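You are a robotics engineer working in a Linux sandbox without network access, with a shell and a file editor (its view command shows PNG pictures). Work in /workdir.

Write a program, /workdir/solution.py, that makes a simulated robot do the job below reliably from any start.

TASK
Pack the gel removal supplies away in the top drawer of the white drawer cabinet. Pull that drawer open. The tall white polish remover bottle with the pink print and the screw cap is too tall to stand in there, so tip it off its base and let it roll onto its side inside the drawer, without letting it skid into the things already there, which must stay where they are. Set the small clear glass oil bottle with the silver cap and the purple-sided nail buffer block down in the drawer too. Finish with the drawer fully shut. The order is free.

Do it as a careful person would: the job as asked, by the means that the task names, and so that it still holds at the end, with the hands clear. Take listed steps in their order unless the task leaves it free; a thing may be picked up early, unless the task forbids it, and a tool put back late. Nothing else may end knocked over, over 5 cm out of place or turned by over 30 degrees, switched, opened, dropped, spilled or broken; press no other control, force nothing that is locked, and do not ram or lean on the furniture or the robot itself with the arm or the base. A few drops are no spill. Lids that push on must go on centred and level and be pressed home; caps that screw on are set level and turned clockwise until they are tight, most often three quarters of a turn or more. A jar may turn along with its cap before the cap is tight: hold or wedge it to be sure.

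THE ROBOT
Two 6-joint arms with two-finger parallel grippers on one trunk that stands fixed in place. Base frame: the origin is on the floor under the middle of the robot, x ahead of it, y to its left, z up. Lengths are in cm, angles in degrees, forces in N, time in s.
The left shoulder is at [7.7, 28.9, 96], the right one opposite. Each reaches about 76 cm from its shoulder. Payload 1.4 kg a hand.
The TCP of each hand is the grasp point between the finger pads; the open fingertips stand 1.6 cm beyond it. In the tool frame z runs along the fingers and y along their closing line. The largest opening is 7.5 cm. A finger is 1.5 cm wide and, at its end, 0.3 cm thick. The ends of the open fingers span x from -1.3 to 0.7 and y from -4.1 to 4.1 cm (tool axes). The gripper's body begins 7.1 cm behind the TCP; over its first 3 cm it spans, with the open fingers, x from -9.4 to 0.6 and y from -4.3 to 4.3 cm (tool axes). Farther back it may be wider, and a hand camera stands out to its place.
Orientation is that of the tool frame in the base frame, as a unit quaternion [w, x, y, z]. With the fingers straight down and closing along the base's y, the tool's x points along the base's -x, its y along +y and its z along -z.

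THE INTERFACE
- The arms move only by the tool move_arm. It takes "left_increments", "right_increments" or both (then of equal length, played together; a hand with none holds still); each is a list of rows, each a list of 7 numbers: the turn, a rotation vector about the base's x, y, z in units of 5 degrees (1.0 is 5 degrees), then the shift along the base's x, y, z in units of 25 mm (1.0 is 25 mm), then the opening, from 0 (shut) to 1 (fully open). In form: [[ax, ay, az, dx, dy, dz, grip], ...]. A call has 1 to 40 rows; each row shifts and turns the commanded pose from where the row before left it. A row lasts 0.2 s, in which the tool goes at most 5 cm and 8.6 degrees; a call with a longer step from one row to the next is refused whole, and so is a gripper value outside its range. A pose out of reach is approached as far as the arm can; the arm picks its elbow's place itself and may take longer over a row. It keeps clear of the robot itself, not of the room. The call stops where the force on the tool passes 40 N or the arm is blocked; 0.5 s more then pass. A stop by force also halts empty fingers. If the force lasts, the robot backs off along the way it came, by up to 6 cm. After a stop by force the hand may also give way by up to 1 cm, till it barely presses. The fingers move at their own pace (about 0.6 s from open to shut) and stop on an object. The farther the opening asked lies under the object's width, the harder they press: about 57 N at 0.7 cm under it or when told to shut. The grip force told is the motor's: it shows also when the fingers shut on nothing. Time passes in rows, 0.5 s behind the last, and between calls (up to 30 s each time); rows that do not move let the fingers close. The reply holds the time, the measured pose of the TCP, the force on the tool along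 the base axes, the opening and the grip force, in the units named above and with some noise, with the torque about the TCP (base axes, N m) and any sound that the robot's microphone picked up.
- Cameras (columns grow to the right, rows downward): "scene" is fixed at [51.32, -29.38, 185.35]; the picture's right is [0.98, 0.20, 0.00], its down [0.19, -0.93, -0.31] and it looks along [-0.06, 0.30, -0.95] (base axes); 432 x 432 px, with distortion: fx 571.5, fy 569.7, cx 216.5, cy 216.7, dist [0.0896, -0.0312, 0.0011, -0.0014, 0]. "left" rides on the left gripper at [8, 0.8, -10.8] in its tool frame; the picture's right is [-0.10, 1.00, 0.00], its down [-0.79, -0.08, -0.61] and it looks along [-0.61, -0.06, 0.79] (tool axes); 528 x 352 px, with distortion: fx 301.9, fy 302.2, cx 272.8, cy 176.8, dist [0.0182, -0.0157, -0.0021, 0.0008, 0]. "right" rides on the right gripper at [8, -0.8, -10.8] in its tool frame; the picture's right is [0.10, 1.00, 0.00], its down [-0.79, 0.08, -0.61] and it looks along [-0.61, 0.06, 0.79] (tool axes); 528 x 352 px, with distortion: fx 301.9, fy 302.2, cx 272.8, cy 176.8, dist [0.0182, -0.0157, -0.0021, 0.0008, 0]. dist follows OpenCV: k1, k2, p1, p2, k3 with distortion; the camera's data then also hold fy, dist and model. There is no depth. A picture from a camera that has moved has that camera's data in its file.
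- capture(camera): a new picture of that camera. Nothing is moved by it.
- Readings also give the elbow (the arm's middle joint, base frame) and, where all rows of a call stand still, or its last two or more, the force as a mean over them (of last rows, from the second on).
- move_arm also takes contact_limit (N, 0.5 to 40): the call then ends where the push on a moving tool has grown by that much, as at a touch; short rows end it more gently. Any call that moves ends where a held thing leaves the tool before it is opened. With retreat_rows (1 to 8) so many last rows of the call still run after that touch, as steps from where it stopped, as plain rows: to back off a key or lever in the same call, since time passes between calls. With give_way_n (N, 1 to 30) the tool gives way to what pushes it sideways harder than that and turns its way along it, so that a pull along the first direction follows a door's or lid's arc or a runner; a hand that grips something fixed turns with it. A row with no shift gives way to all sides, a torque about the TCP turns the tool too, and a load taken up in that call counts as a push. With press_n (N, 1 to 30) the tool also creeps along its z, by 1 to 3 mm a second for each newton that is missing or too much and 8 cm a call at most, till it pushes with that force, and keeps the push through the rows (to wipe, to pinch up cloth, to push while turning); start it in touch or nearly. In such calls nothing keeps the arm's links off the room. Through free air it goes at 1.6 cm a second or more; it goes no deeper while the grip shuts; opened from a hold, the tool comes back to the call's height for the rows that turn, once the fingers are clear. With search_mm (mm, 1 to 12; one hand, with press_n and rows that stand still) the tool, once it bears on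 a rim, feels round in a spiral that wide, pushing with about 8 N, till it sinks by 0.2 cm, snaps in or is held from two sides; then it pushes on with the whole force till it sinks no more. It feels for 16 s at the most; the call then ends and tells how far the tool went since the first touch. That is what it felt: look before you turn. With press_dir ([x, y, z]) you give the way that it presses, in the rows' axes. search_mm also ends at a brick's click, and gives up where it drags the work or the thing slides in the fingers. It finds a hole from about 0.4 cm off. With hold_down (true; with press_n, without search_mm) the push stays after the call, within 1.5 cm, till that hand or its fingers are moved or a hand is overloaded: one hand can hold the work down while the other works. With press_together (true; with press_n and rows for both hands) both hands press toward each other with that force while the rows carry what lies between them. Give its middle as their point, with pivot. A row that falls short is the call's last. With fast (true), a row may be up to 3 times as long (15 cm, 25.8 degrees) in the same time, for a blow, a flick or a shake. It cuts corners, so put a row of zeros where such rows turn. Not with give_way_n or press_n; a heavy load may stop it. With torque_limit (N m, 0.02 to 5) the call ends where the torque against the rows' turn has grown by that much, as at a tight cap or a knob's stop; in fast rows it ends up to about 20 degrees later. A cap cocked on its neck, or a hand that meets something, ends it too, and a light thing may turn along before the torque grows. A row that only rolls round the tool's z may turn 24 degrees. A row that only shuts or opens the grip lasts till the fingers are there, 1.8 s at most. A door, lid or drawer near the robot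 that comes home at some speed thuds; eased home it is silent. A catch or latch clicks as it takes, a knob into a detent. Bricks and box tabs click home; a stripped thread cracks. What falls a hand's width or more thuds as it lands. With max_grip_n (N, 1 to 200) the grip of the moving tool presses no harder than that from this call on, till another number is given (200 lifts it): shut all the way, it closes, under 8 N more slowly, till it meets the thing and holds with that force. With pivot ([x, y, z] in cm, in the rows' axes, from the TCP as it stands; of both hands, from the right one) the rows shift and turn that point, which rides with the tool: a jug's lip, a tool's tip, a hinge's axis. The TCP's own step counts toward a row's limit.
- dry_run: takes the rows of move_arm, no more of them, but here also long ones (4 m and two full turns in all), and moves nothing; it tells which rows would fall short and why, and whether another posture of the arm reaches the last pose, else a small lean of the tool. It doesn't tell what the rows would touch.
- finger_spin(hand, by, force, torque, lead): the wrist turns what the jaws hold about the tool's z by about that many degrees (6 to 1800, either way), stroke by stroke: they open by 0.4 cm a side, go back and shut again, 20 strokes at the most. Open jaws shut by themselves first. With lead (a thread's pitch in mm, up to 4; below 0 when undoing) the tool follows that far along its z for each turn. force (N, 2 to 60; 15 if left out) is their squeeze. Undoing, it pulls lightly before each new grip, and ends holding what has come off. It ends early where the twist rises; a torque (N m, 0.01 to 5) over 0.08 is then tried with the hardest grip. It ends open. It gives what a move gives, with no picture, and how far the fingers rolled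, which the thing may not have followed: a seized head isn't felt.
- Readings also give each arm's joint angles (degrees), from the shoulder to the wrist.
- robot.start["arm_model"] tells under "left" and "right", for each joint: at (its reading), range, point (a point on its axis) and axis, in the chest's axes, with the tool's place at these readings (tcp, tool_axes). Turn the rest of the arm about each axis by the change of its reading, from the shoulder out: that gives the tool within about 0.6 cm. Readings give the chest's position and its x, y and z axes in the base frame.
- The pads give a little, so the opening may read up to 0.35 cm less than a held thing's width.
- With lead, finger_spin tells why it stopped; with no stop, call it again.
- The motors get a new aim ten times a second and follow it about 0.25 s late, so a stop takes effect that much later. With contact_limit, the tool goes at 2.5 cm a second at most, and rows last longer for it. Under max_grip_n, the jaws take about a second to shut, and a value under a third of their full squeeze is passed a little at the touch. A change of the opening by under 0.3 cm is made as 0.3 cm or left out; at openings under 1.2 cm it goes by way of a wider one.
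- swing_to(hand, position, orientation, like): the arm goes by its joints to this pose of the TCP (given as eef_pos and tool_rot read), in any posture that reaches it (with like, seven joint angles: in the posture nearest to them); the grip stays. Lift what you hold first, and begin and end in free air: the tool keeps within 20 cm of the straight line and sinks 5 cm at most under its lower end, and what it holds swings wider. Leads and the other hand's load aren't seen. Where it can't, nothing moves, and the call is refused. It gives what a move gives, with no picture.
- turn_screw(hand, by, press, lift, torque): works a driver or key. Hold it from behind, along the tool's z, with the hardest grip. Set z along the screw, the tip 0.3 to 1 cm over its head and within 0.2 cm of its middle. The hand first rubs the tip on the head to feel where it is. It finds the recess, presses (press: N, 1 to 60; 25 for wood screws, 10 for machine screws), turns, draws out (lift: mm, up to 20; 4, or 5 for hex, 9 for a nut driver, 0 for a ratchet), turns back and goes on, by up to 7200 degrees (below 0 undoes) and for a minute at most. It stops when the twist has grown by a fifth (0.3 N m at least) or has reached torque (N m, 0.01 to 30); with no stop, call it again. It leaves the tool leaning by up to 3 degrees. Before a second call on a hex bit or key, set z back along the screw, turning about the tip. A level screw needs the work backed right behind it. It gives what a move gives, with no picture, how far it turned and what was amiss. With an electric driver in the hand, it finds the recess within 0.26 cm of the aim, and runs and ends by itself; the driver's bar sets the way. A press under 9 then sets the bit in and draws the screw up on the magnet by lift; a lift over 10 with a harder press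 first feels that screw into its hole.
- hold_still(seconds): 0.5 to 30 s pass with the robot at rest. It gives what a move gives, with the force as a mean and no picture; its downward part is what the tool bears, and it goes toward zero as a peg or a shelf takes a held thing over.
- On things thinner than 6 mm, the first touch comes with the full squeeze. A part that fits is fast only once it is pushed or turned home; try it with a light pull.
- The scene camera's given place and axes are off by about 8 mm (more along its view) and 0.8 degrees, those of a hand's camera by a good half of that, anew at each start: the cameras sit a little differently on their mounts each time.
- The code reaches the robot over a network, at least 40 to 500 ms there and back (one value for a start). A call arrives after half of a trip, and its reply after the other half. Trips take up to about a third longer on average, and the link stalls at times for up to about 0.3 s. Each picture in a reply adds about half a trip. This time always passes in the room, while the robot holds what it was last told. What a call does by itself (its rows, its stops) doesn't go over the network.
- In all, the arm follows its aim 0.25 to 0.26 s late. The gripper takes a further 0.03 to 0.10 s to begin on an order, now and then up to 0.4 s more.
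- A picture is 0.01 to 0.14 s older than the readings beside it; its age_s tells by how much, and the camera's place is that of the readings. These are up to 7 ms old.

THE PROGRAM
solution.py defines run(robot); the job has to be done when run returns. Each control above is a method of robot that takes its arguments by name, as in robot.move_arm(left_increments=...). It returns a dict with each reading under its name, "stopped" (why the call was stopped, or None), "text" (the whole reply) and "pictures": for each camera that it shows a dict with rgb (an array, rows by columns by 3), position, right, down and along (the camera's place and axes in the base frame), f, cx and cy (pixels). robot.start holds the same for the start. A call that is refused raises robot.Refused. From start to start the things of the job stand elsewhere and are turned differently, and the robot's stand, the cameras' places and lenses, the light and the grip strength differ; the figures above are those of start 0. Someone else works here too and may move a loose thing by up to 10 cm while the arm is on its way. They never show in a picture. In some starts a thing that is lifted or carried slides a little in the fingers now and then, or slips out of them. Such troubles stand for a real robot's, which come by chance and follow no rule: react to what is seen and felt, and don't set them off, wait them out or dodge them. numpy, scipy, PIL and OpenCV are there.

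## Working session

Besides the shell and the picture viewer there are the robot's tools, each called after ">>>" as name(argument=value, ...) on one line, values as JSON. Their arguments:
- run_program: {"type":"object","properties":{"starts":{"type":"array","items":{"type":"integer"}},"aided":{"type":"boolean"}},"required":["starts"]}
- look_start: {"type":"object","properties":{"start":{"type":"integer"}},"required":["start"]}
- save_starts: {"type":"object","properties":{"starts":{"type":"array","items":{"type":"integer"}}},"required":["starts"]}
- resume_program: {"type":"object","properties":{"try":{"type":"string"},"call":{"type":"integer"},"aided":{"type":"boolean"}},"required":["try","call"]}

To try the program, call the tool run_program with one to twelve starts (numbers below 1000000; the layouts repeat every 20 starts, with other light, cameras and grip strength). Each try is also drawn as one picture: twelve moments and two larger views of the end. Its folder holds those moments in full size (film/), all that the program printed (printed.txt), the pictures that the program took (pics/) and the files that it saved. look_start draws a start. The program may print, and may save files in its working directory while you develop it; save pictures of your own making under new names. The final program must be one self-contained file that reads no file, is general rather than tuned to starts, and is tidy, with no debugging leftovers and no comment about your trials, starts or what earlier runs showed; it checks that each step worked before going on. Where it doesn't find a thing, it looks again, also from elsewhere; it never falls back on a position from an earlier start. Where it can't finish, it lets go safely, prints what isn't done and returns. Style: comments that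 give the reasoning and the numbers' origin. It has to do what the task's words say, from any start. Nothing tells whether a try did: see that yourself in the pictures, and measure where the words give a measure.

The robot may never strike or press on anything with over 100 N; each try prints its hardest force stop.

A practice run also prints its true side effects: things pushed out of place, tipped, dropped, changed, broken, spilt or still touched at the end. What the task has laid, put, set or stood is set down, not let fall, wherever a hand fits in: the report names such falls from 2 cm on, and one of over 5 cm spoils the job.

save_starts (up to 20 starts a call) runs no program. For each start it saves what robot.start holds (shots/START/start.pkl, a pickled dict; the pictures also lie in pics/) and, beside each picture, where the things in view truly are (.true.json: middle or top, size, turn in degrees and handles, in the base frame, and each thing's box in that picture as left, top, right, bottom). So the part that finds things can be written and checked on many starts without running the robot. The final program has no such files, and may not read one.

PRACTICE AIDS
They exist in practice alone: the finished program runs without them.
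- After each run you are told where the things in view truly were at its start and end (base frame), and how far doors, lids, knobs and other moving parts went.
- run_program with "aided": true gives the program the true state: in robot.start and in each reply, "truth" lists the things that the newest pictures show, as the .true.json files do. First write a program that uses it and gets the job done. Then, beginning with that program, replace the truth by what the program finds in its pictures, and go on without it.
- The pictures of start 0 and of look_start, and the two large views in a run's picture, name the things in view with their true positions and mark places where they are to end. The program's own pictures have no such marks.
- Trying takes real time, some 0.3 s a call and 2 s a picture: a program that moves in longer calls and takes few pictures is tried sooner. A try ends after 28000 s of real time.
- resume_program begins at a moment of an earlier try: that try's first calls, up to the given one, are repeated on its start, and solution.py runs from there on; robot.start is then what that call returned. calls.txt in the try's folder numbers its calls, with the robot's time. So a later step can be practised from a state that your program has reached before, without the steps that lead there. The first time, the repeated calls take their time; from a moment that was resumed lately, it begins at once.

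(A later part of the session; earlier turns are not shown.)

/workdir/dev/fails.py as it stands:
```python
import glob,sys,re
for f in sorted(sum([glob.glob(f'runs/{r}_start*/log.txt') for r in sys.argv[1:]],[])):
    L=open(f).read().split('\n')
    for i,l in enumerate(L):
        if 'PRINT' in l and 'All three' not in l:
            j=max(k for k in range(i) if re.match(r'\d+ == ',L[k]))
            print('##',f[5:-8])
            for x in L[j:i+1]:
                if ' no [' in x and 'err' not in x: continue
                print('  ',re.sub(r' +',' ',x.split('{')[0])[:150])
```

View /workdir/start0/pics/000_scene.png

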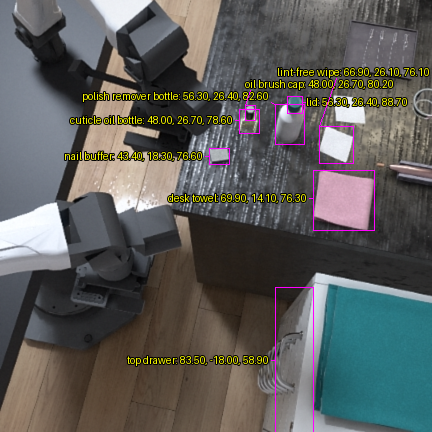

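>>> run_program(starts=[107,120,121,122,123,124,125,126,127,128,129,130], aided=true)

```text
start 107: the program ran to its end; ended at 369 s after 134 calls; force stops 0; side effects: none; picture: runs/046_start107/film.png
truly, at the start (base frame, cm): top drawer middle [83.5, -8.0, 58.9], slid to 0.0 (shut 0.0, open 41.5); polish remover bottle middle [54.1, 24.6, 82.6], turned 136.0 degrees; cuticle oil bottle middle [55.3, 33.0, 78.6], turned -90.0 degrees; nail buffer middle [41.9, 32.8, 76.6], turned 45.0 degrees; lid middle [54.1, 24.6, 88.7], turned 136.0 degrees; oil brush cap middle [55.3, 33.0, 80.2], turned -90.0 degrees
truly, at the end (base frame, cm): top drawer middle [83.5, -8.0, 58.9], slid to 0.0 (shut 0.0, open 41.5); nail buffer middle [90.1, -14.0, 57.2], turned -92.0 degrees; lint-free wipe middle [66.9, 36.1, 76.1], its own corners [[64.3, 39.9, 76.1], [63.6, 33.9, 76.2], [69.5, 32.4, 76.1], [70.1, 38.4, 76.2]], 100% lying open; lint-free wipe middle [68.5, 44.8, 76.1], its own corners [[64.7, 47.4, 76.1], [66.2, 41.5, 76.1], [72.2, 42.1, 76.1], [70.8, 48.0, 76.1]], 100% lying open
truly, parts that move: top drawer slides from 0 (shut) to 415 (open) mm: 0 at the start, 0 to 360.1 on the way, 0 at the end; second drawer slides from 0 (shut) to 415 (open) mm: 0 at the start, 0 to 0 on the way, 0 at the end; third drawer slides from 0 (shut) to 415 (open) mm: 0 at the start, 0 to 0 on the way, 0 at the end; fourth drawer slides from 0 (shut) to 415 (open) mm: 0 at the start, 0 to 0 on the way, 0 at the end; sanding bit turns from 0 (shut) to 360 (open) degrees: 0 at the start, 0 to 0 on the way, 0 at the end
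All three things are in the drawer, and it is shut.

start 120: the program ran to its end; ended at 574 s after 190 calls; force stops 0; side effects: none; picture: runs/046_start120/film.png
truly, at the start (base frame, cm): top drawer middle [83.5, -18.0, 58.9], slid to 0.0 (shut 0.0, open 41.5); polish remover bottle middle [56.3, 26.4, 82.6], turned 173.0 degrees; cuticle oil bottle middle [48.0, 26.7, 78.6], turned -90.0 degrees; nail buffer middle [43.4, 18.3, 76.6], turned -159.0 degrees; oil brush cap middle [48.0, 26.7, 80.2], turned -90.0 degrees; lid middle [56.3, 26.4, 88.7], turned 173.0 degrees; lint-free wipe middle [66.9, 26.1, 76.1], its own corners [[64.2, 29.9, 76.1], [63.6, 23.9, 76.2], [69.5, 22.4, 76.1], [70.1, 28.4, 76.2]], 100% lying open; desk towel middle [69.9, 14.1, 76.3], its own corners [[64.6, 19.6, 76.1], [64.4, 19.1, 76.3], [64.6, 19.0, 76.5], [65.0, 19.4, 76.6]], 28% lying open
truly, at the end (base frame, cm): top drawer middle [83.5, -18.0, 58.9], slid to 0.0 (shut 0.0, open 41.5); polish remover bottle middle [95.0, -12.4, 58.9], turned -85.0 degrees; cuticle oil bottle middle [89.5, -20.7, 59.1], turned -164.0 degrees; nail buffer middle [95.8, -25.2, 57.2], turned 136.0 degrees; lint-free wipe middle [68.5, 34.8, 76.1], its own corners [[64.7, 37.4, 76.1], [66.2, 31.5, 76.1], [72.2, 32.1, 76.1], [70.8, 38.0, 76.1]], 100% lying open; lint-free wipe middle [66.9, 26.1, 76.1], its own corners [[64.2, 29.9, 76.1], [63.6, 23.9, 76.2], [69.5, 22.4, 76.1], [70.1, 28.4, 76.2]], 100% lying open
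truly, parts that move: top drawer slides from 0 (shut) to 415 (open) mm: 0 at the start, 0 to 362 on the way, 0 at the end; second drawer slides from 0 (shut) to 415 (open) mm: 0 at the start, 0 to 0 on the way, 0 at the end; third drawer slides from 0 (shut) to 415 (open) mm: 0 at the start, 0 to 0 on the way, 0 at the end; fourth drawer slides from 0 (shut) to 415 (open) mm: 0 at the start, 0 to 0 on the way, 0 at the end; sanding bit turns from 0 (shut) to 360 (open) degrees: 0 at the start, 0 to 0 on the way, 0 at the end
nail buffer: it slipped out of the fingers
nail buffer: it slipped out of the fingers
oil bottle: it slipped out of the fingers
All three things are in the drawer, and it is shut.

start 121: the program ran to its end; ended at 432 s after 147 calls; force stops 0; side effects: none; picture: runs/046_start121/film.png
truly, at the start (base frame, cm): top drawer middle [83.5, -18.0, 58.9], slid to 0.0 (shut 0.0, open 41.5); polish remover bottle middle [61.9, 33.4, 82.6], turned -100.0 degrees; cuticle oil bottle middle [48.0, 36.8, 78.6], turned -90.0 degrees; nail buffer middle [42.3, 31.9, 76.6], turned 78.0 degrees; oil brush cap middle [48.0, 36.8, 80.2], turned -90.0 degrees; lid middle [61.9, 33.4, 88.7], turned -100.0 degrees
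truly, at the end (base frame, cm): top drawer middle [83.5, -18.0, 58.9], slid to 0.0 (shut 0.0, open 41.5); cuticle oil bottle middle [90.9, -25.4, 59.1], turned 180.0 degrees; lint-free wipe middle [68.5, 34.8, 76.1], its own corners [[64.7, 37.4, 76.1], [66.2, 31.5, 76.1], [72.2, 32.1, 76.1], [70.8, 38.0, 76.1]], 100% lying open; lint-free wipe middle [66.9, 26.1, 76.1], its own corners [[64.2, 29.9, 76.1], [63.6, 23.9, 76.2], [69.5, 22.4, 76.1], [70.1, 28.4, 76.2]], 100% lying open; swatch stick middle [70.5, 50.3, 76.5], turned 86.0 degrees
truly, parts that move: top drawer slides from 0 (shut) to 415 (open) mm: 0 at the start, 0 to 362.5 on the way, 0 at the end; second drawer slides from 0 (shut) to 415 (open) mm: 0 at the start, 0 to 0 on the way, 0 at the end; third drawer slides from 0 (shut) to 415 (open) mm: 0 at the start, 0 to 0 on the way, 0 at the end; fourth drawer slides from 0 (shut) to 415 (open) mm: 0 at the start, 0 to 0 on the way, 0 at the end; sanding bit turns from 0 (shut) to 360 (open) degrees: 0 at the start, 0 to 0 on the way, 0 at the end
All three things are in the drawer, and it is shut.

start 122: the program ran to its end; ended at 345 s after 117 calls; force stops 0; side effects: none; picture: runs/046_start122/film.png
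truly, at the start (base frame, cm): top drawer middle [83.5, -13.0, 58.9], slid to 0.0 (shut 0.0, open 41.5); polish remover bottle middle [50.9, 16.7, 82.6], turned -157.0 degrees; cuticle oil bottle middle [48.0, 24.5, 78.6], turned -90.0 degrees; nail buffer middle [38.7, 21.5, 76.6], turned 168.0 degrees; lid middle [50.9, 16.7, 88.7], turned -157.0 degrees; oil brush cap middle [48.0, 24.5, 80.2], turned -90.0 degrees
truly, at the end (base frame, cm): top drawer middle [83.5, -13.0, 58.9], slid to 0.0 (shut 0.0, open 41.5); cuticle oil bottle middle [85.5, -9.0, 59.1], turned -119.0 degrees; lint-free wipe middle [68.5, 39.8, 76.1], its own corners [[64.7, 42.4, 76.1], [66.2, 36.5, 76.1], [72.2, 37.1, 76.1], [70.8, 43.0, 76.1]], 100% lying open; lint-free wipe middle [66.9, 31.1, 76.1], its own corners [[64.3, 34.9, 76.1], [63.6, 28.9, 76.2], [69.5, 27.4, 76.1], [70.1, 33.4, 76.2]], 100% lying open; swatch stick middle [70.5, 55.3, 76.5], turned 86.0 degrees
truly, parts that move: top drawer slides from 0 (shut) to 415 (open) mm: 0 at the start, 0 to 368.5 on the way, 0 at the end; second drawer slides from 0 (shut) to 415 (open) mm: 0 at the start, 0 to 0 on the way, 0 at the end; third drawer slides from 0 (shut) to 415 (open) mm: 0 at the start, 0 to 0 on the way, 0 at the end; fourth drawer slides from 0 (shut) to 415 (open) mm: 0 at the start, 0 to 0 on the way, 0 at the end; sanding bit turns from 0 (shut) to 360 (open) degrees: 0 at the start, 0 to 0 on the way, 0 at the end
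All three things are in the drawer, and it is shut.

start 123: the program ran to its end; ended at 341 s after 116 calls; force stops 0; side effects: none; picture: runs/046_start123/film.png
truly, at the start (base frame, cm): top drawer middle [78.5, -8.0, 58.9], slid to 0.0 (shut 0.0, open 41.5); polish remover bottle middle [49.9, 44.3, 82.6], turned -180.0 degrees; cuticle oil bottle middle [43.0, 44.6, 78.6], turned -90.0 degrees; nail buffer middle [43.4, 23.7, 76.6], turned 134.0 degrees; lid middle [49.9, 44.3, 88.7], turned -180.0 degrees; oil brush cap middle [43.0, 44.6, 80.2], turned -90.0 degrees; lint-free wipe middle [61.9, 36.1, 76.1], its own corners [[59.3, 39.9, 76.1], [58.6, 33.9, 76.2], [64.5, 32.4, 76.1], [65.1, 38.4, 76.2]], 100% lying open; desk towel middle [64.9, 24.1, 76.3], its own corners [[59.6, 29.6, 76.1], [59.4, 29.1, 76.3], [59.6, 29.0, 76.5], [60.0, 29.4, 76.6]], 28% lying open; lint-free wipe middle [63.5, 44.8, 76.1], its own corners [[59.7, 47.4, 76.1], [61.2, 41.5, 76.1], [67.2, 42.1, 76.1], [65.8, 48.0, 76.1]], 100% lying open; sanding bit middle [71.3, 32.5, 77.6], turned to 0.0 degrees (shut 0.0, open 360.0)
truly, at the end (base frame, cm): top drawer middle [78.5, -8.0, 58.9], slid to 0.0 (shut 0.0, open 41.5); cuticle oil bottle middle [84.3, -10.6, 59.1], turned -151.0 degrees; lint-free wipe middle [61.9, 36.1, 76.1], its own corners [[59.3, 39.9, 76.1], [58.6, 33.9, 76.2], [64.5, 32.4, 76.1], [65.1, 38.4, 76.2]], 100% lying open; lint-free wipe middle [63.5, 44.8, 76.1], its own corners [[59.7, 47.4, 76.1], [61.2, 41.5, 76.1], [67.2, 42.1, 76.1], [65.8, 48.0, 76.1]], 100% lying open; swatch stick middle [65.5, 60.3, 76.5], turned 86.0 degrees; desk towel middle [64.9, 24.1, 76.3], its own corners [[59.6, 29.6, 76.1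], [59.4, 29.1, 76.3], [59.6, 29.0, 76.5], [60.0, 29.4, 76.6]], 28% lying open; swatch tray middle [68.0, 60.5, 76.4], turned -90.0 degrees; sanding bit middle [71.3, 32.5, 77.6], turned to 0.0 degrees (shut 0.0, open 360.0); swatch stick middle [68.2, 60.5, 76.5], turned 91.0 degrees
truly, parts that move: top drawer slides from 0 (shut) to 415 (open) mm: 0 at the start, 0 to 315.9 on the way, 0 at the end; sanding bit turns from 0 (shut) to 360 (open) degrees: 0 at the start, 0 to 0 on the way, 0 at the end; second drawer slides from 0 (shut) to 415 (open) mm: 0 at the start, 0 to 0 on the way, 0 at the end; third drawer slides from 0 (shut) to 415 (open) mm: 0 at the start, 0 to 0 on the way, 0 at the end; fourth drawer slides from 0 (shut) to 415 (open) mm: 0 at the start, 0 to 0 on the way, 0 at the end
All three things are in the drawer, and it is shut.

start 124: the program ran to its end; ended at 455 s after 158 calls; force stops 0; side effects: none; picture: runs/046_start124/film.png
truly, at the start (base frame, cm): top drawer middle [83.5, -13.0, 58.9], slid to 0.0 (shut 0.0, open 41.5); polish remover bottle middle [56.2, 29.3, 82.6], turned -92.0 degrees; cuticle oil bottle middle [48.0, 32.2, 78.6], turned -90.0 degrees; nail buffer middle [39.7, 21.6, 76.6], turned -158.0 degrees; oil brush cap middle [48.0, 32.2, 80.2], turned -90.0 degrees; lid middle [56.2, 29.3, 88.7], turned -92.0 degrees
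truly, at the end (base frame, cm): top drawer middle [83.5, -13.0, 58.9], slid to 0.0 (shut 0.0, open 41.5); cuticle oil bottle middle [98.6, -17.3, 59.1], turned 91.0 degrees; lint-free wipe middle [68.5, 39.8, 76.1], its own corners [[64.7, 42.4, 76.1], [66.2, 36.5, 76.1], [72.2, 37.1, 76.1], [70.8, 43.0, 76.1]], 100% lying open; lint-free wipe middle [66.9, 31.1, 76.1], its own corners [[64.3, 34.9, 76.1], [63.6, 28.9, 76.2], [69.5, 27.4, 76.1], [70.1, 33.4, 76.2]], 100% lying open; swatch stick middle [70.5, 55.3, 76.5], turned 86.0 degrees
truly, parts that move: top drawer slides from 0 (shut) to 415 (open) mm: 0 at the start, 0 to 366.4 on the way, 0 at the end; second drawer slides from 0 (shut) to 415 (open) mm: 0 at the start, 0 to 0 on the way, 0 at the end; third drawer slides from 0 (shut) to 415 (open) mm: 0 at the start, 0 to 0 on the way, 0 at the end; fourth drawer slides from 0 (shut) to 415 (open) mm: 0 at the start, 0 to 0 on the way, 0 at the end; sanding bit turns from 0 (shut) to 360 (open) degrees: 0 at the start, 0 to 0 on the way, 0 at the end
oil bottle: it slipped out of the fingers
All three things are in the drawer, and it is shut.

start 125: the program ran to its end; ended at 341 s after 112 calls; force stops 0; side effects: none; picture: runs/046_start125/film.png
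truly, at the start (base frame, cm): top drawer middle [83.5, -8.0, 58.9], slid to 0.0 (shut 0.0, open 41.5); polish remover bottle middle [46.4, 21.1, 82.6], turned -38.0 degrees; cuticle oil bottle middle [54.3, 33.0, 78.6], turned -90.0 degrees; nail buffer middle [46.5, 31.5, 76.6], turned -93.0 degrees; lid middle [46.4, 21.1, 88.7], turned -38.0 degrees; oil brush cap middle [54.3, 33.0, 80.2], turned -90.0 degrees; lint-free wipe middle [66.9, 36.1, 76.1], its own corners [[64.3, 39.9, 76.1], [63.6, 33.9, 76.2], [69.5, 32.4, 76.1], [70.1, 38.4, 76.2]], 100% lying open; desk towel middle [69.9, 24.1, 76.3], its own corners [[64.6, 29.6, 76.1], [64.4, 29.1, 76.3], [64.6, 29.0, 76.5], [65.0, 29.4, 76.6]], 28% lying open
truly, at the end (base frame, cm): top drawer middle [83.5, -8.0, 58.9], slid to 0.0 (shut 0.0, open 41.5); polish remover bottle middle [93.8, -3.4, 58.9], turned 85.0 degrees; cuticle oil bottle middle [88.3, -9.9, 59.1], turned -133.0 degrees; nail buffer middle [82.9, 0.6, 57.2], turned 166.0 degrees; lint-free wipe middle [66.9, 36.1, 76.1], its own corners [[64.3, 39.9, 76.1], [63.6, 33.9, 76.2], [69.5, 32.4, 76.1], [70.1, 38.4, 76.2]], 100% lying open; lint-free wipe middle [68.5, 44.8, 76.1], its own corners [[64.7, 47.4, 76.1], [66.2, 41.5, 76.1], [72.2, 42.1, 76.1], [70.8, 48.0, 76.1]], 100% lying open
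truly, parts that move: top drawer slides from 0 (shut) to 415 (open) mm: 0 at the start, 0 to 368.4 on the way, 0 at the end; second drawer slides from 0 (shut) to 415 (open) mm: 0 at the start, 0 to 0 on the way, 0 at the end; third drawer slides from 0 (shut) to 415 (open) mm: 0 at the start, 0 to 0 on the way, 0 at the end; fourth drawer slides from 0 (shut) to 415 (open) mm: 0 at the start, 0 to 0 on the way, 0 at the end; sanding bit turns from 0 (shut) to 360 (open) degrees: 0 at the start, 0 to 0 on the way, 0 at the end
All three things are in the drawer, and it is shut.

start 126: the program ran to its end; ended at 354 s after 128 calls; force stops 0; side effects: none; picture: runs/046_start126/film.png
truly, at the start (base frame, cm): top drawer middle [83.5, -13.0, 58.9], slid to 0.0 (shut 0.0, open 41.5); polish remover bottle middle [56.2, 15.3, 82.6], turned -146.0 degrees; cuticle oil bottle middle [48.0, 24.3, 78.6], turned -90.0 degrees; nail buffer middle [46.6, 18.9, 76.6], turned -95.0 degrees; oil brush cap middle [48.0, 24.3, 80.2], turned -90.0 degrees; lid middle [56.2, 15.3, 88.7], turned -146.0 degrees
truly, at the end (base frame, cm): top drawer middle [83.5, -13.0, 58.9], slid to 0.0 (shut 0.0, open 41.5); cuticle oil bottle middle [85.1, -10.1, 59.1], turned -120.0 degrees; nail buffer middle [95.1, -14.2, 57.2], turned 180.0 degrees; lint-free wipe middle [68.5, 39.8, 76.1], its own corners [[64.7, 42.4, 76.1], [66.2, 36.5, 76.1], [72.2, 37.1, 76.1], [70.8, 43.0, 76.1]], 100% lying open; lint-free wipe middle [66.9, 31.1, 76.1], its own corners [[64.3, 34.9, 76.1], [63.6, 28.9, 76.2], [69.5, 27.4, 76.1], [70.1, 33.4, 76.2]], 100% lying open; swatch stick middle [70.5, 55.3, 76.5], turned 86.0 degrees
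truly, parts that move: top drawer slides from 0 (shut) to 415 (open) mm: 0 at the start, 0 to 360.8 on the way, 0 at the end; second drawer slides from 0 (shut) to 415 (open) mm: 0 at the start, 0 to 0 on the way, 0 at the end; third drawer slides from 0 (shut) to 415 (open) mm: 0 at the start, 0 to 0 on the way, 0 at the end; fourth drawer slides from 0 (shut) to 415 (open) mm: 0 at the start, 0 to 0 on the way, 0 at the end; sanding bit turns from 0 (shut) to 360 (open) degrees: 0 at the start, 0 to 0 on the way, 0 at the end
nail buffer: the left arm was stopped: stopped in row 2 (left hand): the held thing left the tool; the commanded pose is
All three things are in the drawer, and it is shut.

start 127: the program ran to its end; ended at 294 s after 113 calls; force stops 0; side effects: none; picture: runs/046_start127/film.png
truly, at the start (base frame, cm): top drawer middle [83.5, -8.0, 58.9], slid to 0.0 (shut 0.0, open 41.5); polish remover bottle middle [54.1, 24.6, 82.6], turned 136.0 degrees; cuticle oil bottle middle [55.3, 33.0, 78.6], turned -90.0 degrees; nail buffer middle [41.9, 32.8, 76.6], turned 45.0 degrees; lid middle [54.1, 24.6, 88.7], turned 136.0 degrees; oil brush cap middle [55.3, 33.0, 80.2], turned -90.0 degrees
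truly, at the end (base frame, cm): top drawer middle [83.5, -8.0, 58.9], slid to 0.0 (shut 0.0, open 41.5); cuticle oil bottle middle [84.5, 0.5, 59.1], turned -90.0 degrees; lint-free wipe middle [66.9, 36.1, 76.1], its own corners [[64.3, 39.9, 76.1], [63.6, 33.9, 76.2], [69.5, 32.4, 76.1], [70.1, 38.4, 76.2]], 100% lying open; lint-free wipe middle [68.5, 44.8, 76.1], its own corners [[64.7, 47.4, 76.1], [66.2, 41.5, 76.1], [72.2, 42.1, 76.1], [70.8, 48.0, 76.1]], 100% lying open
truly, parts that move: top drawer slides from 0 (shut) to 415 (open) mm: 0 at the start, 0 to 358.1 on the way, 0 at the end; second drawer slides from 0 (shut) to 415 (open) mm: 0 at the start, 0 to 0 on the way, 0 at the end; third drawer slides from 0 (shut) to 415 (open) mm: 0 at the start, 0 to 0 on the way, 0 at the end; fourth drawer slides from 0 (shut) to 415 (open) mm: 0 at the start, 0 to 0 on the way, 0 at the end; sanding bit turns from 0 (shut) to 360 (open) degrees: 0 at the start, 0 to 0 on the way, 0 at the end
All three things are in the drawer, and it is shut.

start 128: the program ran to its end; ended at 445 s after 148 calls; force stops 0; side effects: none; picture: runs/046_start128/film.png
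truly, at the start (base frame, cm): top drawer middle [83.5, -13.0, 58.9], slid to 0.0 (shut 0.0, open 41.5); polish remover bottle middle [54.1, 17.7, 82.6], turned 171.0 degrees; cuticle oil bottle middle [48.0, 33.4, 78.6], turned -90.0 degrees; nail buffer middle [39.9, 32.6, 76.6], turned 151.0 degrees; lid middle [54.1, 17.7, 88.7], turned 171.0 degrees; oil brush cap middle [48.0, 33.4, 80.2], turned -90.0 degrees
truly, at the end (base frame, cm): top drawer middle [83.4, -13.0, 58.9], slid to 0.08 (shut 0.0, open 41.5); nail buffer middle [97.0, -20.5, 57.2], turned 167.0 degrees; lint-free wipe middle [68.5, 39.8, 76.1], its own corners [[64.7, 42.4, 76.1], [66.2, 36.5, 76.1], [72.2, 37.1, 76.1], [70.8, 43.0, 76.1]], 100% lying open; lint-free wipe middle [66.9, 31.1, 76.1], its own corners [[64.3, 34.9, 76.1], [63.6, 28.9, 76.2], [69.5, 27.4, 76.1], [70.1, 33.4, 76.2]], 100% lying open; swatch stick middle [70.5, 55.3, 76.5], turned 86.0 degrees
truly, parts that move: top drawer slides from 0 (shut) to 415 (open) mm: 0 at the start, 0 to 356.2 on the way, 0.8 at the end; second drawer slides from 0 (shut) to 415 (open) mm: 0 at the start, 0 to 0 on the way, 0 at the end; third drawer slides from 0 (shut) to 415 (open) mm: 0 at the start, 0 to 0 on the way, 0 at the end; fourth drawer slides from 0 (shut) to 415 (open) mm: 0 at the start, 0 to 0 on the way, 0 at the end; sanding bit turns from 0 (shut) to 360 (open) degrees: 0 at the start, 0 to 0 on the way, 0 at the end
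All three things are in the drawer, and it is shut.

start 129: the program ran to its end; ended at 398 s after 146 calls; force stops 0; side effects: none; picture: runs/046_start129/film.png
truly, at the start (base frame, cm): top drawer middle [83.5, -8.0, 58.9], slid to 0.0 (shut 0.0, open 41.5); polish remover bottle middle [38.9, 45.2, 82.6], turned -96.0 degrees; cuticle oil bottle middle [48.0, 47.5, 78.6], turned -90.0 degrees; nail buffer middle [44.0, 29.0, 76.6], turned 145.0 degrees; lid middle [38.9, 45.2, 88.7], turned -96.0 degrees; oil brush cap middle [48.0, 47.5, 80.2], turned -90.0 degrees; lint-free wipe middle [66.9, 36.1, 76.1], its own corners [[64.2, 39.9, 76.1], [63.6, 33.9, 76.2], [69.5, 32.4, 76.1], [70.1, 38.4, 76.2]], 100% lying open
truly, at the end (base frame, cm): top drawer middle [83.4, -8.0, 58.9], slid to 0.04 (shut 0.0, open 41.5); cuticle oil bottle middle [85.0, -8.6, 59.1], turned -120.0 degrees; nail buffer middle [91.6, -14.1, 57.2], turned -102.0 degrees; lint-free wipe middle [66.9, 36.1, 76.1], its own corners [[64.2, 39.9, 76.1], [63.6, 33.9, 76.2], [69.5, 32.4, 76.1], [70.1, 38.4, 76.2]], 100% lying open; lint-free wipe middle [68.5, 44.8, 76.1], its own corners [[64.7, 47.4, 76.1], [66.1, 41.5, 76.1], [72.2, 42.2, 76.1], [70.8, 48.0, 76.1]], 100% lying open
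truly, parts that move: top drawer slides from 0 (shut) to 415 (open) mm: 0 at the start, 0 to 359 on the way, 0.4 at the end; second drawer slides from 0 (shut) to 415 (open) mm: 0 at the start, 0 to 0 on the way, 0 at the end; sanding bit turns from 0 (shut) to 360 (open) degrees: 0 at the start, 0 to 0 on the way, 0 at the end; third drawer slides from 0 (shut) to 415 (open) mm: 0 at the start, 0 to 0 on the way, 0 at the end; fourth drawer slides from 0 (shut) to 415 (open) mm: 0 at the start, 0 to 0 on the way, 0 at the end
All three things are in the drawer, and it is shut.

start 130: the program ran to its end; ended at 407 s after 147 calls; force stops 0; side effects: none; picture: runs/046_start130/film.png
truly, at the start (base frame, cm): top drawer middle [83.5, -18.0, 58.9], slid to 0.0 (shut 0.0, open 41.5); polish remover bottle middle [47.0, 9.9, 82.6], turned -20.0 degrees; cuticle oil bottle middle [48.0, 36.0, 78.6], turned -90.0 degrees; nail buffer middle [42.3, 18.7, 76.6], turned -162.0 degrees; lid middle [47.0, 9.9, 88.7], turned -20.0 degrees; oil brush cap middle [48.0, 36.0, 80.2], turned -90.0 degrees
truly, at the end (base frame, cm): top drawer middle [83.5, -18.0, 58.9], slid to 0.0 (shut 0.0, open 41.5); cuticle oil bottle middle [96.8, -22.0, 59.1], turned 91.0 degrees; lint-free wipe middle [68.5, 34.8, 76.1], its own corners [[64.7, 37.4, 76.1], [66.2, 31.5, 76.1], [72.2, 32.1, 76.1], [70.8, 38.0, 76.1]], 100% lying open; lint-free wipe middle [66.9, 26.1, 76.1], its own corners [[64.2, 29.9, 76.1], [63.6, 23.9, 76.2], [69.5, 22.4, 76.1], [70.1, 28.4, 76.2]], 100% lying open
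truly, parts that move: top drawer slides from 0 (shut) to 415 (open) mm: 0 at the start, 0 to 364.5 on the way, 0 at the end; second drawer slides from 0 (shut) to 415 (open) mm: 0 at the start, 0 to 0 on the way, 0 at the end; third drawer slides from 0 (shut) to 415 (open) mm: 0 at the start, 0 to 0 on the way, 0 at the end; sanding bit turns from 0 (shut) to 360 (open) degrees: 0 at the start, 0 to 0 on the way, 0 at the end; fourth drawer slides from 0 (shut) to 415 (open) mm: 0 at the start, 0 to 0 on the way, 0 at the end
All three things are in the drawer, and it is shut.
```

```bash
cd /workdir; python dev/chk.py 046; python dev/fails.py 046 2>&1 | cut -c1-200 | head -70
```

```text
46_start107 moved [0.  0.1 0.1] pol [31.3 10. ] t90 cut [23.5  2.4] t0 nai [26.1 -6. ] t0 ang -7
46_start120 moved [0. 0. 0.] pol [31.   5.6] t90 cut [25.5 -2.7] t0 nai [31.8 -7.2] t0 ang 5
46_start121 moved [0. 0. 0.] pol [29.9 10.7] t90 cut [26.9 -7.4] t0 nai [23.5  0. ] t0 ang 5
46_start122 moved [0. 0. 0.] pol [30.4 11.1] t90 cut [21.5  4. ] t0 nai [29.1 -6.3] t0 ang 5
46_start123 moved [0. 0. 0.] pol [28.9 11.3] t90 cut [25.3 -2.6] t0 nai [22.2  3.1] t0 ang -7
46_start124 moved [0. 0. 0.] pol [30.4  4.6] t90 cut [34.6 -4.3] t0 nai [27.  -5.5] t0 ang -6
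46_start125 moved [0. 0. 0.] pol [29.8  4.6] t90 cut [24.3 -1.9] t0 nai [18.9  8.6] t0 ang -5
46_start126 moved [0. 0. 0.] pol [30.5  9.5] t90 cut [21.1  2.9] t0 nai [31.1 -1.2] t0 ang -7
46_start127 moved [0. 0. 0.] pol [30.6  7.2] t90 cut [20.5  8.5] t0 nai [23.4  1.4] t0 ang -14
46_start128 moved [0. 0. 0.] pol [29.6  2.2] t90 cut [27.  -6.3] t0 nai [33.1 -7.5] t0 ang -19
46_start129 moved [0. 0. 0.] pol [30.6  7. ] t90 cut [21.  -0.6] t0 nai [27.6 -6.1] t0 ang 1
46_start130 moved [0. 0. 0.] pol [30.8  6.1] t90 cut [32.8 -4. ] t0 nai [25.2 -7.3] t0 ang 4
## 046_start120
   171 == nail buffer
   199 look 11 right at [-28.11 33.68 84.66] z [ 0.61 0.22 -0.76]
   199 oil 0.34 ok [-13.36 46.57 79.41] h 7.2 yaw -3 sight 0.90 err [ 2.8 2.35 -0.19] tilt 0
   199 nai 0.59 ok [-20.59 36.96 77.3 ] h 1.3 yaw 19 sight 1.00 err [0.13 1.17 0.7 ] tilt 0
   204 look 12 right at [-23.89 35.97 81.58] z [ 0.61 0.21 -0.76]
   204 oil 0.25 no [-10.47 46.75 77.73] h 3.5 yaw -57 sight 0.67 err [ 5.69 2.52 -1.87] tilt 0
   204 nai 0.57 ok [-20.81 36.97 77.46] h 1.3 yaw 19 sight 1.00 err [-0.09 1.18 0.86] tilt 0
   210 touched [-0. 0.16 0.26] F [-5.7, -7.1, 2.0]
   215 fingers right (0, 8.0) -> 2.18 at [-21.65 37.13 78.77] slack [ 0.09 -0.02 -0. ]
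   219 SEND right stopped in row 7 (right hand): the held thing left the tool; the commanded pose is now the measured one ['stopped in row 7 (right hand)
   219 PRINT nail buffer: it slipped out of the fingers
## 046_start120
   224 == nail buffer
   254 look 14 right at [-28.43 34.28 84.47] z [ 0.59 0.26 -0.77]
   254 oil 0.37 ok [-13.87 46.56 79.65] h 7.2 yaw -7 sight 1.00 err [2.29 2.34 0.05] tilt 0
   254 nai 0.58 ok [-22.35 37.24 77.38] h 1.3 yaw 28 sight 1.00 err [-0.03 1.26 0.78] tilt 0
   258 look 15 right at [-25.34 35.7 81.55] z [ 0.57 0.29 -0.77]
   258 oil 0.35 ok [-14.79 45.73 80.35] h 7.2 yaw -6 sight 0.89 err [1.36 1.52 0.75] tilt 0
   258 nai 0.52 ok [-22.23 37.03 77.5 ] h 1.3 yaw 28 sight 1.00 err [0.09 1.05 0.9 ] tilt 0
   265 touched [0.05 0.12 0.26] F [-5.9, -6.7, 1.6]
   270 fingers right (0, 8.0) -> 2.18 at [-22.98 36.83 78.8 ] slack [ 0.08 -0.13 -0.14]
   273 SEND right stopped in row 7 (right hand): the held thing left the tool; the commanded pose is now the measured one ['stopped in row 7 (right hand)
   273 PRINT nail buffer: it slipped out of the fingers
## 046_start120
   399 == oil bottle
   411 look 22 right at [-23.91 25.19 86.34] z [ 0.24 0.44 -0.87]
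   411 PUT oil left meant [-21.53 29.31 80.36] desk err [-0.04 0.02 0.76] tilt 0
   411 oil 0.46 ok [-21.56 30.49 80.19] h 7.2 yaw 58 sight 1.00 err [-0.06 1.21 0.59] tilt 0
   414 look 23 right at [-22.45 28.89 82.78] z [ 0.26 0.43 -0.86]
   414 oil 0.43 ok [-21.45 31.06 79.67] h 7.2 yaw 60 sight 1.00 err [0.05 1.77 0.07] tilt 0
   421 fingers right (0, 30.0) -> 3.48 at [-21.48 30.87 79.43] slack [ 0.2 0. -0.08]
   423 SEND right stopped in row 6 (right hand): the held thing left the tool; the commanded pose is now the measured one ['stopped in row 6 (right hand)
   423 PRINT oil bottle: it slipped out of the fingers
## 046_start124
   289 == oil bottle
   302 look 14 left at [-16.7 45.64 87.72] z [-0. 0. -1.]
   302 oil 0.49 ok [-16.65 44.87 79.83] h 7.2 yaw 1 sight 1.00 err [-0.25 -0.01 0.23] tilt 0
   305 look 15 left at [-16.54 44.91 82.89] z [ 0. -0.01 -1. ]
   305 oil 0.48 ok [-16.54 44.82 79.74] h 7.2 yaw -1 sight 1.00 err [-0.14 -0.05 0.14] tilt 0
   313 fingers left (0, 30.0) -> 3.47 at [-16.68 44.86 78.77] slack [-0.04 -0.06 0.08]
   316 SEND left stopped in row 6 (left hand): the held thing left the tool; the commanded pose is now the measured one ['stopped in row 6 (left hand): t
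   316 PRINT oil bottle: it slipped out of the fingers
## 046_start126
   148 == nail buffer
   179 look 9 left at [-16.7 31.81 86.62] z [-0. -0. -1.]
   179 oil 0.39 ok [-15.59 37.07 79.38] h 7.2 yaw -2 sight 0.61 err [-0.14 -0.06 -0.22] tilt 0
   179 nai 0.62 ok [-17.13 31.76 76.55] h 1.3 yaw 84 sight 1.00 err [-0.23 0.02 -0.05] tilt 0
   183 look 10 left at [-17.05 32.11 81.65] z [ 0.01 0. -1. ]
   183 oil 0.40 ok [-15.52 37.37 79.86] h 7.2 yaw -1 sight 0.75 err [-0.08 0.25 0.26] tilt 0
   183 nai 0.62 ok [-17.06 31.83 76.46] h 1.3 yaw 85 sight 1.00 err [-0.16 0.09 -0.14] tilt 0
   190 touched [0.04 0.03 0.12] F [0.0, -0.2, 6.0]
   195 fingers left (0, 8.0) -> 2.21 at [-17.04 32.15 77.55] slack [-0.01 -0.05 -0.02]
   203 SEND left stopped in row 2 (left hand): the held thing left the tool; the commanded pose is now the measured one ['heard: thud', 'stopped in row 2
   203 PRINT nail buffer: the left arm was stopped: stopped in row 2 (left hand): the held thing left the tool; the commanded pose is now the measured on
```

```bash
cd /workdir && python dev/fails.py 043 2>&1 | cut -c1-170 | awk '/^## /{p=($2 ~ /118|155|109|117|113|119|114/)} p' | head -60
```

```text
## 043_start109
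   176 == oil bottle
   194 look 14 left at [-21.83 54.94 86.33] z [ 0.57 0.01 -0.82]
   194 oil 0.52 ok [-16.45 55.25 79.15] h 7.2 yaw 0 sight 1.00 err [ 0.2 -0.09 -0.45] tilt 0
   199 look 15 left at [-18.86 55.17 81.7 ] z [ 0.57 0. -0.82]
   199 oil 0.46 ok [-16.34 55.02 79.09] h 7.2 yaw -1 sight 1.00 err [ 0.3 -0.32 -0.51] tilt 0
   208 fingers left (0, 15.0) -> 3.51 at [-16.2 55.13 78.63] slack [ 0.01 -0.03 0.04]
   210 SEND left stopped in row 6 (left hand): the held thing left the tool; the commanded pose is now the measured one ['stopped in row 6 (left hand): t
   210 PRINT oil bottle: it slipped out of the fingers
## 043_start113
   201 == nail buffer
   222 look 12 left at [-26.52 37.38 86.31] z [ 0.07 -0.16 -0.98]
   222 nai 0.64 ok [-25.6 34.87 76.36] h 1.3 yaw 116 sight 1.00 err [ 0.06 -0.16 -0.24] tilt 0
   222 oil 0.25 no [-13.95 2.45 59.93] h 7.2 yaw 56 sight 1.00 err [-1.14 0.56 -0.17] tilt 0
   227 look 13 left at [-26.07 35.83 81.47] z [ 0.07 -0.16 -0.98]
   227 nai 0.57 ok [-21.82 25.69 76.36] h 1.3 yaw 117 sight 1.00 err [-0.19 -0.3 -0.24] tilt 0
   227 oil 0.27 no [-8.27 0.64 58.49] h 3.5 yaw 27 sight 1.00 err [ 4.52 -1.33 -1.61] tilt 0
   227 PRINT nail buffer: it doesn't lie as thought
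## 043_start114
   197 == nail buffer
   215 look 12 left at [-24.75 40.6 86.75] z [ 0.01 -0. -1. ]
   215 nai 0.64 ok [-23.86 40.35 76.58] h 1.3 yaw 154 sight 1.00 err [ 0. 0.36 -0.02] tilt 0
   219 look 13 left at [-24.05 40.46 81.52] z [ 0. -0. -1.]
   219 PRINT nail buffer: it isn't where it was
## 043_start117
   239 == nail buffer
   258 look 12 right at [-23.42 24.94 86.26] z [ 0.17 0.3 -0.94]
   258 PUT nai left meant [-21.48 27.92 76.47] desk err [ 0.03 0.08 -0.13] tilt 0
   258 oil 0.40 ok [-15.37 53.24 79.63] h 7.2 yaw 1 sight 1.00 err [0.12 1.26 0.03] tilt 0
   258 nai 0.53 ok [-21.49 28.69 76.54] h 1.3 yaw 62 sight 1.00 err [ 0.01 0.85 -0.06] tilt 0
   263 look 13 right at [-22.57 26.72 81.38] z [ 0.16 0.3 -0.94]
   263 oil 0.28 no [-13.79 53.37 77.66] h 3.5 yaw -22 sight 0.78 err [ 1.69 1.4 -1.94] tilt 0
   263 nai 0.37 ok [-13.04 28.88 76.37] h 1.3 yaw 57 sight 0.48 err [ 0.56 1.02 -0.23] tilt 0
   263 PRINT nail buffer: it isn't where it was
## 043_start118
   85 == polish remover bottle
   94 look 6 left at [-9.28 60.05 91.54] z [ 0.4 -0.41 -0.82]
   94 nai 0.63 ok [-13.4 46.3 76.22] h 1.3 yaw 105 sight 1.00 err [ 0.1 -0.26 -0.38] tilt 0
   94 pol 0.54 ok [-4.7 55.99 82.64] h 13.6 yaw 0 sight 0.95 err [ 0.09 -0.16 -0.11] tilt 0
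   98 look 7 left at [-6.25 57.52 87.23] z [ 0.41 -0.4 -0.82]
   98 nai 0.61 ok [-13.39 46.11 76.21] h 1.3 yaw 105 sight 1.00 err [ 0.11 -0.45 -0.39] tilt 0
   98 pol 0.52 ok [-4.66 55.93 82.67] h 13.6 yaw 12 sight 0.95 err [ 0.14 -0.22 -0.08] tilt 0
   106 fingers left (0, 20.0) -> 4.23 at [-4.52 56.07 83.83] slack [ 0.1 0.04 -0.05]
   108 fingers left (7.5,) -> 7.49 at [-4.52 56.06 83.82] slack [ 0.1 0.04 -0.05]
   108 PRINT polish remover bottle: the fingers didn't close on it
## 043_start155
   94 == polish remover bottle
   103 look 7 left at [13.96 40.32 87.87] z [ 0.16 0.06 -0.98]
   103 pol 0.46 ok [13.83 40.41 78.89] h 4.8 yaw 23 sight 0.71 err [-0.55 2.07 0.59] tilt 90
   106 look 8 left at [14.36 40.13 83.36] z [ 0.17 0.07 -0.98]
   106 pol 0.45 ok [13.65 40.33 79.01] h 4.8 yaw 22 sight 0.75 err [-0.61 1.89 0.71] tilt 90
   113 fingers left (0, 20.0) -> 4.3 at [14.69 39.79 79.59] slack [-0.14 -0.03 -0.06]
   116 SEND left stopped in row 7 (left hand): the held thing left the tool; the commanded pose is now the measured one ['stopped in row 7 (left hand): t
   116 PRINT polish remover bottle: it slipped out of the fingers
```

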